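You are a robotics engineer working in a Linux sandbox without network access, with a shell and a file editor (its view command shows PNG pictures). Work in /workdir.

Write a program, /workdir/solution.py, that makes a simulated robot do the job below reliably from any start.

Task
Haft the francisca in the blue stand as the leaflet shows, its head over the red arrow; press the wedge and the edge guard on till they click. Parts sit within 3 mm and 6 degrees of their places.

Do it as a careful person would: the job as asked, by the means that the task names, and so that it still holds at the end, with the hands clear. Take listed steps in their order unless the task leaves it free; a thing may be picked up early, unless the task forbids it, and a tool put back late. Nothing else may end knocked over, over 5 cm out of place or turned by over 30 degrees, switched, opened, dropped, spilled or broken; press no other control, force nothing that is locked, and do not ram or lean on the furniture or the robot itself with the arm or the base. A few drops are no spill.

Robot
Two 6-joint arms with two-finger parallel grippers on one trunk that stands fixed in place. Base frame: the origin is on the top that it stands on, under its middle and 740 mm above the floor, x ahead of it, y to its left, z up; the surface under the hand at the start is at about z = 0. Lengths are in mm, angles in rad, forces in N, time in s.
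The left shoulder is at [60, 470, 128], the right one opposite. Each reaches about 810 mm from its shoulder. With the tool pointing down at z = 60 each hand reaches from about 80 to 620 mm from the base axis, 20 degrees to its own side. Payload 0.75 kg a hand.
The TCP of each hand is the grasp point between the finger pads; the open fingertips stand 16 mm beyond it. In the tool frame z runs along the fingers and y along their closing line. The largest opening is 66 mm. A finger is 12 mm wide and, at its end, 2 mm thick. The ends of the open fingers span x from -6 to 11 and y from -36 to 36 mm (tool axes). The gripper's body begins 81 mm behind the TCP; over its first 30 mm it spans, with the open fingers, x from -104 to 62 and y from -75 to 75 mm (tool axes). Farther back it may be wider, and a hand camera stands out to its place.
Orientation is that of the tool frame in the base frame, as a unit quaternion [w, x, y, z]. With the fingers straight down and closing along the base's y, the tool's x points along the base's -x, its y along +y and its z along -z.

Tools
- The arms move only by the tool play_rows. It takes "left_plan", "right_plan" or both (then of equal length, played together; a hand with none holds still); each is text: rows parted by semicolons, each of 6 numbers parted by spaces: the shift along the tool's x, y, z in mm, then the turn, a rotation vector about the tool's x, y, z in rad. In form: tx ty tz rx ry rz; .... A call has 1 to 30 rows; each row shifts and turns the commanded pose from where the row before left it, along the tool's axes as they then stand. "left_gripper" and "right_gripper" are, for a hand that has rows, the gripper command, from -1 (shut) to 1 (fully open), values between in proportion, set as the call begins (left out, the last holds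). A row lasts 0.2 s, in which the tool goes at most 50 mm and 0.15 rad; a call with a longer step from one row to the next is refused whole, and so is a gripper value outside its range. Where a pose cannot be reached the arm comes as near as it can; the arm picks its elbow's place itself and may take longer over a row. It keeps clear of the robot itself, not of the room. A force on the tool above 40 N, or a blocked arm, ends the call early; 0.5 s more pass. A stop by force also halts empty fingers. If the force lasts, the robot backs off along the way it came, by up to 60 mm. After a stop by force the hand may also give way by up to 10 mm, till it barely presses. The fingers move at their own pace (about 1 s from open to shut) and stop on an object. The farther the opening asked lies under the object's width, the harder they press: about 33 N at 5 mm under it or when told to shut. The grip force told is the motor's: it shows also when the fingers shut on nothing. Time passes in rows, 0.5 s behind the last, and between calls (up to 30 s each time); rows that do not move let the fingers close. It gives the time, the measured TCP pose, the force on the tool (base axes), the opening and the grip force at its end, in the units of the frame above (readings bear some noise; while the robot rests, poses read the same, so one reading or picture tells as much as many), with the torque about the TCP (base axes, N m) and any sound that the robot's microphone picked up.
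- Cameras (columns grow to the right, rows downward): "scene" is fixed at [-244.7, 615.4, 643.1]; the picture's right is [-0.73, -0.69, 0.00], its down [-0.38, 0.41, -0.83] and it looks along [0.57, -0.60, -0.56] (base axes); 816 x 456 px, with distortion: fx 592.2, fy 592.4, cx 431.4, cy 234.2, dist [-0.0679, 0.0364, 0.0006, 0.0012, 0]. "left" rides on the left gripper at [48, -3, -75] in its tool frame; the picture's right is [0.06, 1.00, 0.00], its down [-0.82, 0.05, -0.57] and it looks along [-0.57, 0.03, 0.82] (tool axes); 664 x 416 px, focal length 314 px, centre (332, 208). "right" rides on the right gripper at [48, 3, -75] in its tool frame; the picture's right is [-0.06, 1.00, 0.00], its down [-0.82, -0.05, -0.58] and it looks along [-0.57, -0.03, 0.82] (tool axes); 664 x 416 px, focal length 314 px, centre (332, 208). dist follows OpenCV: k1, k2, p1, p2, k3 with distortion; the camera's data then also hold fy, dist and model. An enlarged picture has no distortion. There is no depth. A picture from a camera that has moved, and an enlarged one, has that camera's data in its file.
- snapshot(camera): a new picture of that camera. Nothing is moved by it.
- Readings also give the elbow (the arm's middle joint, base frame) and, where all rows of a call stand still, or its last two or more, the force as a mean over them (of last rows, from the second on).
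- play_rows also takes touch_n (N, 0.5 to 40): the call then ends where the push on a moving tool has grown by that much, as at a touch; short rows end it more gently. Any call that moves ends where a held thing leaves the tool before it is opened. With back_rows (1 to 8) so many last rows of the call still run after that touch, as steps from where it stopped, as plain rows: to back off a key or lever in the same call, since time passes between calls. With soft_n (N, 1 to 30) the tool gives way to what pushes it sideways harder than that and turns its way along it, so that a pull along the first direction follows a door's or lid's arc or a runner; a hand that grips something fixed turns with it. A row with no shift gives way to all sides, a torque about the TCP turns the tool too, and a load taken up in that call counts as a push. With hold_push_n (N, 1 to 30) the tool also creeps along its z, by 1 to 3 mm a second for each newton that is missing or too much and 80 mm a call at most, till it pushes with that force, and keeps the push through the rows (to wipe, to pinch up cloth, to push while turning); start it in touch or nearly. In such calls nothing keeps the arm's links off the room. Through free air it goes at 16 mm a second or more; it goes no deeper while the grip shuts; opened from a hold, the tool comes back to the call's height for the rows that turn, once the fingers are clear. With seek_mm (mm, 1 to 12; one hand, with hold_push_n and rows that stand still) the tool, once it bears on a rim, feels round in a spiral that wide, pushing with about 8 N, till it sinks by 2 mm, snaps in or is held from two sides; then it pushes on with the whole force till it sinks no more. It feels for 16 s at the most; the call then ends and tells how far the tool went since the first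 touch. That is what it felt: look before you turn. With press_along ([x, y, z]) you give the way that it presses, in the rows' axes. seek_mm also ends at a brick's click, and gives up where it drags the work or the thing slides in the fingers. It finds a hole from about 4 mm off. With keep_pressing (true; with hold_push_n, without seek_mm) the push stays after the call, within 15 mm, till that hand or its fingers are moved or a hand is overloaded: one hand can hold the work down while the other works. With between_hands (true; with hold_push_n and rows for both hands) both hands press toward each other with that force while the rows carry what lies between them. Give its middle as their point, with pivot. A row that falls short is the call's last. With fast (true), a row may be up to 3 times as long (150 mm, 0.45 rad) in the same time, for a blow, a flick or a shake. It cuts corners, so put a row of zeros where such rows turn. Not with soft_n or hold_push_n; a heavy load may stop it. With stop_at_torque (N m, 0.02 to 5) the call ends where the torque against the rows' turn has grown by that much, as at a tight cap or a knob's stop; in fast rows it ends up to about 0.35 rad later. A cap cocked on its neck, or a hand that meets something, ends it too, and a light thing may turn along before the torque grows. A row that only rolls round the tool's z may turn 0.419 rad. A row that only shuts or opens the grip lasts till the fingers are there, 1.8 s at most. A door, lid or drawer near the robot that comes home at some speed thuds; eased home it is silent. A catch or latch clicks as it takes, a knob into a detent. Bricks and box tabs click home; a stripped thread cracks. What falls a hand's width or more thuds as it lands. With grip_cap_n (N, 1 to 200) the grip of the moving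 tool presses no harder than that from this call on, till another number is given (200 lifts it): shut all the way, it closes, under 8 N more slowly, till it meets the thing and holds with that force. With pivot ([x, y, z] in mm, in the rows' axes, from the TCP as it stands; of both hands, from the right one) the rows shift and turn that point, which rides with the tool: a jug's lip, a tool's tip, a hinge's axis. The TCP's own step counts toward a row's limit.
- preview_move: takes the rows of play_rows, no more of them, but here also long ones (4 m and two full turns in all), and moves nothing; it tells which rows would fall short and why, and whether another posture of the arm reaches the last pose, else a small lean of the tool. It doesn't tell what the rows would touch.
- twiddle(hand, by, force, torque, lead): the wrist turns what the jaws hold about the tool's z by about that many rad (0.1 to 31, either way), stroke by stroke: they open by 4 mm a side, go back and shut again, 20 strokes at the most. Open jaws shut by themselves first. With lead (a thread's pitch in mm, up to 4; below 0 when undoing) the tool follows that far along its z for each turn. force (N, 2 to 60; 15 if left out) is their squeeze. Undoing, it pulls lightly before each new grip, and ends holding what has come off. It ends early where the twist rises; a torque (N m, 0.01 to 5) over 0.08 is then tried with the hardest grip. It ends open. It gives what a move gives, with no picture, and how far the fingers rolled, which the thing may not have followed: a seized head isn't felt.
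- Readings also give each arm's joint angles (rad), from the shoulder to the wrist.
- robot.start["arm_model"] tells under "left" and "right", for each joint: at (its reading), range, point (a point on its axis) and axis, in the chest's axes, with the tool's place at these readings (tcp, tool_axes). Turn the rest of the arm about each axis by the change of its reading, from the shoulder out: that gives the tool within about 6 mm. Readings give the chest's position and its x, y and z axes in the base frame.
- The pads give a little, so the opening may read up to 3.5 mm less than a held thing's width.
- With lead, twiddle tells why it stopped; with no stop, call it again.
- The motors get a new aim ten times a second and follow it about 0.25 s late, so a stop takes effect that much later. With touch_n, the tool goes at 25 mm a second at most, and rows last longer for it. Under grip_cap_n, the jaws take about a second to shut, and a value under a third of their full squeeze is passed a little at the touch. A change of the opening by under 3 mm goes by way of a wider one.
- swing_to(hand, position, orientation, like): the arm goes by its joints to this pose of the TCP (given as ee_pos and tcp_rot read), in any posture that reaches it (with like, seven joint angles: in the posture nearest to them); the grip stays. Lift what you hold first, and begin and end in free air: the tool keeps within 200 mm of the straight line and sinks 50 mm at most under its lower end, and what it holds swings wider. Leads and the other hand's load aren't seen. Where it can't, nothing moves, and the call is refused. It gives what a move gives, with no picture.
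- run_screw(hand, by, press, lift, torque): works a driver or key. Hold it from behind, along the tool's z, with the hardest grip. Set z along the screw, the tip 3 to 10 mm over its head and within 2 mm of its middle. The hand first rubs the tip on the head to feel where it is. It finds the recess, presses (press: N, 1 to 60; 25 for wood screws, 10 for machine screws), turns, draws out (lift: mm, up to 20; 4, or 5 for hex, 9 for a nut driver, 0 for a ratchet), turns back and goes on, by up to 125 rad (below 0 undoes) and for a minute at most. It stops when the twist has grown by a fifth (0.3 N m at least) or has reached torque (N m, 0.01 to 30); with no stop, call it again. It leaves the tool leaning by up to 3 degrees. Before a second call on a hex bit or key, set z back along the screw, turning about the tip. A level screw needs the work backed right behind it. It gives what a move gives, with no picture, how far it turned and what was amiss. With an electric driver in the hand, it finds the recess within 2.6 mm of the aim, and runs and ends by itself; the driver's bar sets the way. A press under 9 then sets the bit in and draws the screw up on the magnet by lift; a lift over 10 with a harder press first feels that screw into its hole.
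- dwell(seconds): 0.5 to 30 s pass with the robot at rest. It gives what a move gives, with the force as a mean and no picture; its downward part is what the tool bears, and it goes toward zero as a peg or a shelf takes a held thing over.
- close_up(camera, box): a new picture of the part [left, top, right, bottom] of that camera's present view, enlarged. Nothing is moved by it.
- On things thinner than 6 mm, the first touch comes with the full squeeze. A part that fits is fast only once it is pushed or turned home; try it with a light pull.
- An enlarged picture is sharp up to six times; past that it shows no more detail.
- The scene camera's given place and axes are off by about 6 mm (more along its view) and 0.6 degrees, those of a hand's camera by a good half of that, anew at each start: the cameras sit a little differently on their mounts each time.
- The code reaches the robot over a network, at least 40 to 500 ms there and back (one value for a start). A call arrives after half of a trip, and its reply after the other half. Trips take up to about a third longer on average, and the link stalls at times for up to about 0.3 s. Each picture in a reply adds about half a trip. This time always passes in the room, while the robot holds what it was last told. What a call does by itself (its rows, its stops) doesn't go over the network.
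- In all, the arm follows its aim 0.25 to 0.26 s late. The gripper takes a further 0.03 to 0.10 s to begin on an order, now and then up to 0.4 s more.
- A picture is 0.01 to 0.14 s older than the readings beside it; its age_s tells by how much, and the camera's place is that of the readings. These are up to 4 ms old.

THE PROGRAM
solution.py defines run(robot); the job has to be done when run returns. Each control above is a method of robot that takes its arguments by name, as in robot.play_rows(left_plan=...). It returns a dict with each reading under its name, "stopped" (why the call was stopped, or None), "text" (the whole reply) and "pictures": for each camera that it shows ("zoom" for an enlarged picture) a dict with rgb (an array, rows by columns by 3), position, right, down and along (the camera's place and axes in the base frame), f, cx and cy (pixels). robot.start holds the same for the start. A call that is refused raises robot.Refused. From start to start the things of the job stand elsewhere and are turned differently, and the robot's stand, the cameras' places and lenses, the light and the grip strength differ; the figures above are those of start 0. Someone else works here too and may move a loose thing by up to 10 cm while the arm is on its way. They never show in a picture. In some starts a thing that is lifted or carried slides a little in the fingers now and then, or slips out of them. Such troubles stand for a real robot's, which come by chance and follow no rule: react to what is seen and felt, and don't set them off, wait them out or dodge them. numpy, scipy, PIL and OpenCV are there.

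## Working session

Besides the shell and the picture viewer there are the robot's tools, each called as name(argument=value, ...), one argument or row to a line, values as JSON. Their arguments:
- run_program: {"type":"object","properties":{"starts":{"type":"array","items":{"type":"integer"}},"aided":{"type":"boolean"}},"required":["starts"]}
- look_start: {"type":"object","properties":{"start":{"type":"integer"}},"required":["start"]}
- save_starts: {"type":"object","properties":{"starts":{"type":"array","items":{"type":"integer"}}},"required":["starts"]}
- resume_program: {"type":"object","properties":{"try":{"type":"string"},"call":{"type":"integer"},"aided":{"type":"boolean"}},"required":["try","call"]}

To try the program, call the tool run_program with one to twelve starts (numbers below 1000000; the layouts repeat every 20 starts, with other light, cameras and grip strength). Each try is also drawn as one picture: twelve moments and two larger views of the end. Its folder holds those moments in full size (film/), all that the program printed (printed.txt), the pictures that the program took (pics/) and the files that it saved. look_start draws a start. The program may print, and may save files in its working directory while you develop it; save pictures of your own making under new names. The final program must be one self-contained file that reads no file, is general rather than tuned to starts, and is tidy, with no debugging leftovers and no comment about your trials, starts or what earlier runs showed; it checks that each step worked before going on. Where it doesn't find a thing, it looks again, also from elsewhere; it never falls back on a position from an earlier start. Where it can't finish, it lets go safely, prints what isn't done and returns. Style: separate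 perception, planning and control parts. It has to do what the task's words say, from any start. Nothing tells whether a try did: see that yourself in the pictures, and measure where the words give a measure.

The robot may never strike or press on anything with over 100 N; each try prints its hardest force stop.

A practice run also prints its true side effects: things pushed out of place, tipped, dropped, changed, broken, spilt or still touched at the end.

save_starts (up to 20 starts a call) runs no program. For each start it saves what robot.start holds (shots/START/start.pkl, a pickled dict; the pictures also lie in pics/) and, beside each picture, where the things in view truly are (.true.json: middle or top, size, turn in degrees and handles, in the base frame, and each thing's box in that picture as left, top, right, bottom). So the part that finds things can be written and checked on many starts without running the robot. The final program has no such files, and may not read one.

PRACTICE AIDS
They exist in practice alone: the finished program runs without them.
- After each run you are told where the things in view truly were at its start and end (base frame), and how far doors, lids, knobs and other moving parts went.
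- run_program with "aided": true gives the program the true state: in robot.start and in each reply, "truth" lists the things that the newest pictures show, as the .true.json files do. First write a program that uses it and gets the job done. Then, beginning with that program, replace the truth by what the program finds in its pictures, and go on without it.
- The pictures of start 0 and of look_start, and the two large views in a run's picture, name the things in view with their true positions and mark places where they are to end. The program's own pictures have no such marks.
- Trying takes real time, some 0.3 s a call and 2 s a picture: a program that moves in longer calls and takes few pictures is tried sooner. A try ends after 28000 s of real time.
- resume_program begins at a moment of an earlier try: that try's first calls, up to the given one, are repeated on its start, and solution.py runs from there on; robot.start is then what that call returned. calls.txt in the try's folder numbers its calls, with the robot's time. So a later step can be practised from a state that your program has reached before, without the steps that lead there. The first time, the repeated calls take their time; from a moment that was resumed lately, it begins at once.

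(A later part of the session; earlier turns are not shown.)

View /workdir/runs/029_start37/film.png

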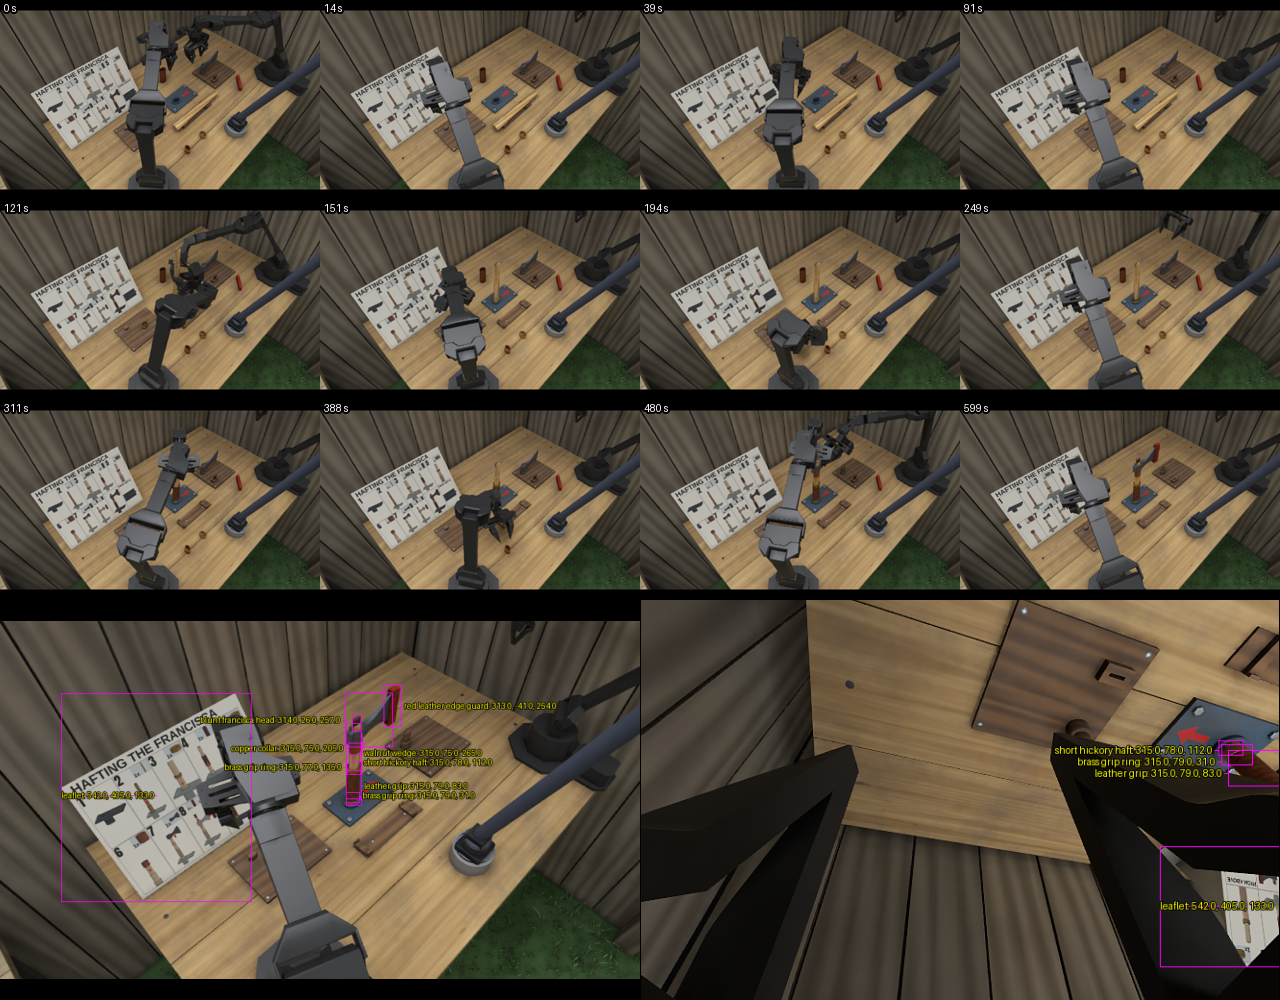

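```bash
cd /workdir/dev; wc -l src/*.py; cat src/a_geom.py src/b_mesh.py src/c_models.py
```

```text
   170 src/a_geom.py
    70 src/b_mesh.py
   172 src/c_models.py
   305 src/d_fit.py
   111 src/d_paint.py
   223 src/e_world.py
    86 src/f_eyes.py
   285 src/f_find.py
   132 src/g_plan.py
   287 src/h_grasp.py
    58 src/i_search.py
   148 src/k_control.py
   102 src/l_survey.py
   289 src/m_handle.py
    68 src/n_job.py
  2506 total
"""Hafts the francisca: haft, ring, grip, ring, collar, head, then wedge and edge guard.

Parts of this file: geometry and kinematics, models of the things, perception, planning,
control, and the job itself. Lengths are in mm, poses are 4x4 matrices in the base frame.
"""
import contextlib
import copy
import functools
import itertools
import operator
import re

import cv2
import numpy as np
from scipy.spatial.transform import Rotation

# ======================================================================================
# Geometry and kinematics
# ======================================================================================

X, Y, Z = np.eye(3)
DEG = np.pi / 180
first = operator.itemgetter(0)


def unit(v):
    v = np.asarray(v, float)
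    return v / max(np.linalg.norm(v), 1e-12)


def cross(a, b):
    a, b = np.asarray(a, float), np.asarray(b, float)
    return np.stack([a[..., 1] * b[..., 2] - a[..., 2] * b[..., 1],
                     a[..., 2] * b[..., 0] - a[..., 0] * b[..., 2],
                     a[..., 0] * b[..., 1] - a[..., 1] * b[..., 0]], -1)


def exp_rot(w):
    return cv2.Rodrigues(np.array(w, float))[0]


def log_rot(rot):
    return Rotation.from_matrix(rot).as_rotvec()


def axis_rot(k, a):
    i, j = (k + 1) % 3, (k + 2) % 3
    rot = np.zeros(np.shape(a) + (3, 3))
    rot[..., k, k] = 1
    rot[..., i, i] = rot[..., j, j] = np.cos(a)
    rot[..., j, i], rot[..., i, j] = np.sin(a), -np.sin(a)
    return rot


rot_x, rot_y, rot_z = (functools.partial(axis_rot, k) for k in range(3))


def angle_between(a, b):
    return float(np.arccos(np.clip(unit(a) @ unit(b), -1, 1)))


def turn_onto(a, b):
    """The smallest rotation that takes direction a to direction b."""
    return exp_rot(unit(cross(a, b)) * angle_between(a, b))


def pose(p=(0, 0, 0), rot=np.eye(3)):
    t = np.zeros(np.broadcast_shapes(np.shape(p)[:-1], np.shape(rot)[:-2]) + (4, 4))
    t[..., :3, :3], t[..., :3, 3], t[..., 3, 3] = rot, p, 1
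    return t


def inv(t):
    return np.linalg.inv(t)


def apply(t, points):
    points = np.asarray(points, float)
    if t.ndim == 2:
        return points @ t[:3, :3].T + t[:3, 3]
    return points @ np.swapaxes(t[..., :3, :3], -1, -2) + t[..., None, :3, 3]


def shifted(t, d):
    return pose(t[..., :3, 3] + d, t[..., :3, :3])


def turned(t, w, about):
    """The pose t turned by the rotation vector w about a point."""
    rot = exp_rot(w)
    return pose(about + rot @ (t[:3, 3] - about), rot @ t[:3, :3])


def step(t, d):
    """The pose t moved by a shift and a rotation vector in its own axes."""
    return t @ pose(d[:3], exp_rot(d[3:]))


def gap(a, b):
    """The step that leads from pose a to pose b."""
    d = inv(a) @ b
    return np.r_[d[:3, 3], log_rot(d[:3, :3])]


def distance(a, b):
    d = gap(a, b)
    return np.linalg.norm(d[:3]), np.linalg.norm(d[3:])


def spread(x0, x1, y0, y1, z, nx, ny):
    """A level grid of points."""
    return np.array([(x, y, z) for x in np.linspace(x0, x1, nx) for y in np.linspace(y0, y1, ny)], float)


def tool_rot(heading, pitch, roll=0.0):
    """Tool axes for fingers that point along a heading, pitched below the level."""
    return rot_z(heading) @ rot_y(np.pi / 2 + pitch) @ rot_z(roll)


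HANDS = ("left", "right")
OTHER = {"left": "right", "right": "left"}
SIDE = {"left": -1.0, "right": 1.0}
SHOULDER = {"left": np.array([60.0, 470.0, 128.0]), "right": np.array([60.0, -470.0, 128.0])}
UPPER_ARM, FOREARM, HAND_LENGTH = np.array([60.0, 0.0, 300.0]), 300.0, 199.7
JOINT_LOW = np.array([-1.0, -1.0, 0.55, -2.75, 0.28, -2.85])
JOINT_HIGH = np.array([2.2, 1.15, 2.9, 2.75, 2.08, 2.85])


def arm_frames(hand, q):
    """Frames of the upper arm, the forearm and the tool for six joint angles."""
    s, q = SIDE[hand], np.moveaxis(q, -1, 0)
    upper = rot_z(s * q[0]) @ rot_y(q[1])
    elbow = SHOULDER[hand] + upper @ UPPER_ARM
    fore = upper @ rot_y(q[2])
    tool = fore @ rot_z(s * q[3]) @ rot_y(q[4]) @ rot_z(s * q[5])
    tcp = elbow + fore[..., 2] * FOREARM + tool[..., 2] * HAND_LENGTH
    return pose(SHOULDER[hand], upper), pose(elbow, fore), pose(tcp, tool)


def forward(hand, q):
    return arm_frames(hand, q)[2]


def jacobian(hand, q):
    """Shift and turn of the tool, in the base's axes, for each joint's turn."""
    s = SIDE[hand]
    upper, fore, tool = arm_frames(hand, q)
    wrist = fore[:3, 3] + fore[:3, 2] * FOREARM
    axes = np.array([s * Z, upper[:3, 1], upper[:3, 1], s * fore[:3, 2],
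                     (fore[:3, :3] @ rot_z(s * q[3]))[:, 1], s * tool[:3, 2]])
    points = np.array([upper[:3, 3], upper[:3, 3], fore[:3, 3], wrist, wrist, wrist])
    return np.vstack([cross(axes, tool[:3, 3] - points).T, axes.T])


def inverse(hand, t):
    """Joint angles for tool poses, with the wrist bent its usual way; stretched where out of reach."""
    s = SIDE[hand]
    w = t[..., :3, 3] - t[..., :3, 2] * HAND_LENGTH - SHOULDER[hand]
    heading, out = np.arctan2(w[..., 1], w[..., 0]), np.hypot(w[..., 0], w[..., 1])
    a, lean = np.linalg.norm(UPPER_ARM), np.arctan2(UPPER_ARM[0], UPPER_ARM[2])
    bend = np.arccos(np.clip(((w * w).sum(-1) - a * a - FOREARM ** 2) / (2 * a * FOREARM), -1, 1))
    lift = np.arctan2(out, w[..., 2]) - np.arctan2(FOREARM * np.sin(bend), a + FOREARM * np.cos(bend)) - lean
    m = np.swapaxes(rot_z(heading) @ rot_y(lift + bend + lean), -1, -2) @ t[..., :3, :3]
    return np.stack([s * heading, lift, bend + lean, s * np.arctan2(m[..., 1, 2], m[..., 0, 2]),
                     np.arccos(np.clip(m[..., 2, 2], -1, 1)), s * np.arctan2(m[..., 2, 1], -m[..., 2, 0])], -1)


def joint_room(q):
    """How far the joints are from the ends of their useful ranges (rad; below 0 outside)."""
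    return np.minimum(q - JOINT_LOW, JOINT_HIGH - q).min(-1)


# ======================================================================================
# Models of the things
# ======================================================================================

class Mesh:
    """Triangles of closed shells, with the edges that can show in a picture. Its sizes hold to within slack."""

    def __init__(self, *shells, slack=0.15):
        points, faces, paints, self.slack = [], [], [], slack
        for v, f, paint in shells:
            faces.append(f + sum(len(p) for p in points))
            points.append(v)
            paints.append(np.full(len(f), paint))
        self.v, self.f, self.paint = np.vstack(points), np.vstack(faces), np.concatenate(paints)
        a, b, c = (self.v[self.f[:, i]] for i in range(3))
        normal = cross(b - a, c - a)
        self.normal = normal / np.maximum(np.linalg.norm(normal, axis=1, keepdims=True), 1e-12)
        self.offset = (self.normal * a).sum(1)
        ends = np.sort(self.f[:, [0, 1, 1, 2, 2, 0]].reshape(-1, 2), axis=1)
        order = np.lexsort((ends[:, 1], ends[:, 0]))
        edges, sides = ends[order[::2]], (order // 3).reshape(-1, 2)
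        fold = (self.normal[sides[:, 0]] * self.normal[sides[:, 1]]).sum(1)
        bent = fold < 0.99995
        self.edges, self.sides, self.sharp = edges[bent], sides[bent], fold[bent] < 0.83
        self.outward = self.normal[self.sides].sum(1) / np.maximum(1 + fold[bent, None], 0.5)
        self.low, self.high = self.v.min(0), self.v.max(0)
        self.middle = (self.low + self.high) / 2
        self.radius = np.linalg.norm(self.v - self.middle, axis=1).max()


def loft(loops, paint, closed=False, place=None):
    """A shell through equally long loops of points: capped at both ends, or closed on itself."""
    n, m = len(loops[0]), len(loops)
    v = np.vstack(loops).astype(float)
    i, j = np.arange(n), (np.arange(n) + 1) % n
    faces = []
    for k in range(m if closed else m - 1):
        a, b = k * n, (k + 1) % m * n
        faces += [np.c_[a + i, a + j, b + j], np.c_[a + i, b + j, b + i]]
    if not closed:
        k, top = np.arange(1, n - 1), (m - 1) * n
        faces += [np.c_[0 * k, k + 1, k], np.c_[0 * k + top, top + k, top + k + 1]]
    f = np.vstack(faces)
    if (cross(v[f[:, 0]], v[f[:, 1]]) * v[f[:, 2]]).sum() < 0:
        f = f[:, ::-1]
    return (v if place is None else apply(place, v)), f, paint


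def oval(a, b, z, n=32):
    t = np.arange(n) * 2 * np.pi / n
    return np.c_[a * np.cos(t), b * np.sin(t), np.full(n, float(z))]


def prism(outline, z0, z1, paint, place=None):
    outline = np.array(outline, float)
    return loft([np.c_[outline, np.full(len(outline), float(z))] for z in (z0, z1)], paint, place=place)


def box(x0, x1, y0, y1, z0, z1, paint, place=None):
    return prism([(x0, y0), (x1, y0), (x1, y1), (x0, y1)], z0, z1, paint, place)


def turned_shell(profile, paint, closed=False, place=None, n=32):
    """A shell of oval sections, each given as its two half-axes and its height."""
    return loft([oval(a, b, z, n) for a, b, z in profile], paint, closed, place)


WOOD, WALNUT, BLUE, PAPER, STEEL, BLACK, BRASS, RUST, RED = range(9)


# The fixtures' frame has its origin on the table under the socket; the arrow points along -y.
# The parts' frames have z along the haft and x along the oval's long axis, toward the edge.

HAFT_SHOULDER, HAFT_TIP = 235.5, 312.0
ARROW_SHELL = prism([(0, -101.1), (17, -76.4), (5.9, -76.4), (5.9, -43), (-5.9, -43), (-5.9, -76.4), (-17, -76.4)],
                    8, 8.1, RED)
ARROW = Mesh(ARROW_SHELL)


def stand_mesh():
    bolts = [turned_shell([(7.2, 7.2, 8), (7.2, 7.2, 12.8)], STEEL, place=pose((x, y, 0)), n=6)
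             for x in (-37, 37) for y in (-102, 47)]
    socket = turned_shell([(21.3, 25.8, 8), (21.3, 25.8, 15.8), (15.7, 20.3, 15.8), (14.7, 19.2, 8.1)], BLUE, True)
    return Mesh(box(-50, 50, -115, 60, 0, 8, BLUE), socket, ARROW_SHELL, *bolts)


def cradle_mesh():
    blocks = [box(x0, x1, y - 7.5, y + 7.5, z0, z1, WALNUT) for y in (-80, 85)
              for x0, x1, z0, z1 in ((-144, -96, 4, 13), (-144, -139.6, 13, 20.5), (-100.4, -96, 13, 20.5))]
    return Mesh(box(-144, -96, -114.5, 92, 0, 4, WALNUT), *blocks)


def haft_mesh():
    profile = [(16, 11.4, 0), (18, 13.4, 3.2), (18, 13.4, 68), (15, 10.9, 68), (15, 10.9, 235.5),
               (12.5, 8.5, 235.5), (12.5, 8.5, 306.8), (10.3, 6.3, 312)]
    slot = [slab(-a, a, -b, b, z) for a, b, z in ((12.4, 1.0, 286), (11.9, 2.5, 306.8), (9.1, 2.9, 312))]
    return Mesh(turned_shell(profile, WOOD, n=40), loft(slot, WOOD))


def head_mesh():
    sections = []
    for x, low, high in ((17, 2.9, 34.5), (36, 11.4, 36.3), (55, 15.3, 43.5), (75, 14.3, 55.4),
                         (96, 6.8, 69.8), (116.5, -2.2, 80.2)):
        xs = np.array([116.5, 120.1, 121.4, 120.1, 116.5]) if x > 100 else np.full(5, x)
        zs, half = np.linspace(low, high, 5), 7.9 - 0.062 * (xs - 17)
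        sections.append(np.vstack([np.c_[xs, -half, zs], np.c_[xs, half, zs][::-1]]))
    eye = turned_shell([(19.7, 13.7, 0), (19.7, 13.7, 37.6), (14, 9.8, 37.6), (14, 9.8, 0)], STEEL, True)
    return Mesh(eye, box(-23, -17, -7.9, 7.9, 1.8, 36, STEEL), loft(sections, STEEL))


def tube_mesh(a, b, inner_a, inner_b, length, paint, slack=0.2):
    profile = [(a, b, -length / 2), (a, b, length / 2), (inner_a, inner_b, length / 2), (inner_a, inner_b, -length / 2)]
    return Mesh(turned_shell(profile, paint, True, n=36), slack=slack)


def slab(x0, x1, y0, y1, z):
    return np.array([(x0, y0, z), (x1, y0, z), (x1, y1, z), (x0, y1, z)], float)


def guard_mesh():
    cheeks = [box(-49, 49, s * 4.2, s * 7.45, -13.6, 7, RED) for s in (1, -1)]
    ends = [box(s * 44.6, s * 48.8, -4.2, 4.2, -11.8, 7, RED) for s in (1, -1)]
    spine = [slab(-a, a, -b, b, z) for a, b, z in ((48.8, 7.2, 7), (48.8, 7.2, 12.2), (47.9, 6.3, 13.4))]
    return Mesh(*cheeks, *ends, loft(spine, RED))


def finger_mesh(side, sections):
    return Mesh(loft([slab(x0, x1, side * y0, side * y1, z) for x0, x1, y0, y1, z in sections], BLACK))


FIXTURES = {
    "stand": stand_mesh(),
    "left board": Mesh(box(-70, 80, 140, 340, 0, 10, WALNUT),
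                       turned_shell([(8, 11.5, 10), (8, 11.5, 24)], WALNUT, place=pose((45, 290.5, 0)), n=16)),
    "right board": Mesh(box(-90, 80, -405, -215, 0, 10, WALNUT), box(-62, -38, -275, -235, 10, 23.6, WALNUT),
                        turned_shell([(13.8, 18, 10), (13.8, 18, 34.3), (8.5, 12.5, 34.3), (8.5, 12.5, 70)], WALNUT,
                                     place=pose((35, -255, 0)), n=24)),
    "cradle": cradle_mesh(),
}
MESHES = {
    "haft": haft_mesh(),
    "ring": tube_mesh(18.7, 14.7, 16.2, 12.2, 14, BRASS),
    "grip": tube_mesh(18.85, 14.95, 16.3, 12.4, 90, RUST, 0.4),
    "collar": tube_mesh(16.7, 12.6, 13.6, 9.4, 28, RUST),
    "head": head_mesh(),
    "wedge": Mesh(loft([slab(-10, 10, -0.8, 0.8, 0), slab(-10, 10, -3.5, 3.5, 43)], WALNUT)),
    "guard": guard_mesh(),
}
FINGER_TIPS = [finger_mesh(s, [(-1, 8.8, 0, 1.3, 16), (-16, 19.3, 3.4, 21.7, -34)]) for s in (1, -1)]
FINGER_ROOTS = [finger_mesh(s, [(-16, 20, 2.5, 21, -30), (-22, 29, 2.5, 24, -41), (-26, 32, 2.5, 26, -49),
                                (-26, 30, 2.5, 26, -57), (-20, 23, 2.5, 26, -62), (-20, 23, 2.5, 26, -81)])
                for s in (1, -1)]


class Solid:
    """A box, with its four edges along z rounded, that stands for a thing in tests of clearance."""

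    def __init__(self, x0, x1, y0, y1, z0, z1, rounding=0.0, place=pose()):
        self.t = place @ pose(((x0 + x1) / 2, (y0 + y1) / 2, (z0 + z1) / 2))
        self.half, self.rounding = np.abs([x1 - x0, y1 - y0, z1 - z0]) / 2, rounding

    def moved(self, t):
        other = copy.copy(self)
        other.t = t @ self.t
        return other

    def distance(self, points):
        d = np.abs((points - self.t[:3, 3]) @ self.t[:3, :3]) - self.half
        flat = d[:, :2] + self.rounding
        side = np.hypot(*np.maximum(flat, 0).T) + np.minimum(flat.max(1), 0) - self.rounding
        return np.hypot(np.maximum(side, 0), np.maximum(d[:, 2], 0)) + np.minimum(np.maximum(side, d[:, 2]), 0)

    def surface(self, spacing):
        """Points spread over the solid's faces."""
        grid = np.array(list(itertools.product(*(np.linspace(-h, h, int(2 * h / spacing) + 2) for h in self.half))))
        grid = grid[np.isclose(np.abs(grid), self.half).any(1)]
        core = np.clip(grid[:, :2], self.rounding - self.half[:2], self.half[:2] - self.rounding)
        out = np.linalg.norm(grid[:, :2] - core, axis=1, keepdims=True)
        grid[:, :2] = core + (grid[:, :2] - core) * np.minimum(self.rounding / np.maximum(out, 1e-9), 1)
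        return apply(self.t, grid)

    def shell(self):
        a, b, h = self.half
        if self.rounding:
            return turned_shell([(a, b, -h), (a, b, h)], BLACK, place=self.t, n=12)
        return box(-a, a, -b, b, -h, h, BLACK, self.t)


def rod(a, b, z0, z1, place=pose()):
    return Solid(-a, a, -b, b, z0, z1, min(a, b), place)


SOLIDS = {
    "haft": [rod(18, 13.4, 0, 68), rod(15, 10.9, 68, 235.5), rod(12.5, 8.5, 235.5, 312)],
    "ring": [rod(18.7, 14.7, -7, 7)],
    "grip": [rod(18.5, 14.6, -45, 45)],
    "collar": [rod(16.5, 12.4, -14, 14)],
    "head": [Solid(-23, 19.7, -13.7, 13.7, 0, 37.6, 12), Solid(17, 56, -7, 7, 8, 42), Solid(55, 90, -5, 5, 11, 62),
             Solid(88, 121, -3, 3, -2, 80)],
    "wedge": [Solid(-10, 10, -3.2, 3.2, 0, 43)],
    "guard": [Solid(-49, 49, -7.4, 7.4, -13.7, 13.7)],
}
TUBES, CLICKING = ("ring", "grip", "collar"), ("wedge", "guard")
HALF_TURNS = [pose(), pose(rot=rot_z(np.pi)), pose(rot=rot_x(np.pi)), pose(rot=rot_y(np.pi))]
SYMMETRIES = {"haft": HALF_TURNS[:2], "ring": HALF_TURNS, "grip": HALF_TURNS, "collar": HALF_TURNS,
              "head": HALF_TURNS[:1], "wedge": HALF_TURNS[:2], "guard": HALF_TURNS[:2]}
FIXTURE_SOLIDS = [
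    Solid(-50, 50, -115, 60, -20, 8), rod(21.3, 25.8, 0, 15.8),
    *(rod(7, 7, 0, 12.8, pose((x, y, 0))) for x in (-37, 37) for y in (-102, 47)),
    Solid(-70, 80, 140, 340, -20, 10), rod(8, 11.5, 0, 24, pose((45, 290.5, 0))),
    Solid(-90, 80, -405, -215, -20, 10), Solid(-62, -38, -275, -235, 0, 23.6),
    rod(13.8, 18, 0, 34.3, pose((35, -255, 0))), rod(8.5, 12.5, 0, 70, pose((35, -255, 0))),
    Solid(-144, -96, -114.5, 92, -20, 4), Solid(-144, -96, -87.5, -72.5, 0, 20.5), Solid(-144, -96, 77.5, 92.5, 0, 20.5),
]
PLACES = {"haft": pose((-120, 130, 25), rot_x(np.pi / 2) @ rot_z(0.21)),
          "head": pose((35, -255, 34.5), rot_z(-np.pi / 2)), "wedge": pose((-50, -255, 10), rot_z(-np.pi / 2))}

PANEL = pose((0, -96.4, 6.1), rot_x(-0.522))
LEAFLET = Mesh(box(-211, 211, 0, 1, 0, 293.5, PAPER, PANEL))
LEAFLET_SOLIDS = [Solid(-211, 211, 0, 40, -7, 294, place=PANEL), Solid(-211, 211, -60, 97, 0, 60),
                  Solid(-211, 211, 20, 97, 0, 200)]

TABLE = Solid(-900, 1500, -1500, 1500, -400, 0)
WALLS = [Solid(690, 1500, -1500, 1500, 0, 1500), Solid(-900, 1500, -1500, -622, 0, 1500),
         Solid(-900, 1500, 622, 1500, 0, 1500)]
TRUNK = [rod(50, 50, 0, 44), Solid(-36, 36, -36, 36, 44, 100, 15), rod(24, 24, 0, 700, pose((-3, 0, 103), rot_y(-19 * DEG)))]
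ARM_BASES = [solid.moved(pose(SHOULDER[hand] * [1, 1, 0])) for hand in HANDS
             for solid in (rod(116, 116, 0, 14), rod(72, 72, 0, 80), Solid(-205, 0, -60, 60, 0, 58))]

UPPER_ARM_SOLIDS = [Solid(-32, 32, -50, 50, -45, 70), Solid(-18, 18, -19, 19, 70, 250), Solid(-22, 75, -38, 38, 250, 322)]
FOREARM_SOLIDS = [Solid(-22, 22, -38, 38, -20, 70), Solid(-20, 20, -24, 24, 70, 230), Solid(-30, 30, -36, 36, 230, 320)]
GRIPPER_SOLIDS = [Solid(-28, 30, -75, 75, -108, -81), Solid(-32, 32, -32, 32, -200, -108),
                  Solid(-104, -55, -26, 26, -147, -100, 8), Solid(-55, -30, -15, 15, -150, -115),
                  Solid(30, 64, -13, 13, -93, -69)]
LINK_SOLIDS = (UPPER_ARM_SOLIDS, FOREARM_SOLIDS, GRIPPER_SOLIDS)
LINK_MESHES = [Mesh(*(solid.shell() for solid in solids)) for solids in LINK_SOLIDS]
TRUNK_MESH = Mesh(*(solid.shell() for solid in TRUNK + ARM_BASES))
TRUNK_FOOT = Mesh(turned_shell([(50, 50, 0), (50, 50, 43)], STEEL))
OPEN, SHUT = 66.0, 2.0
PAD = np.array([3.5, 0.0, 8.0])
```

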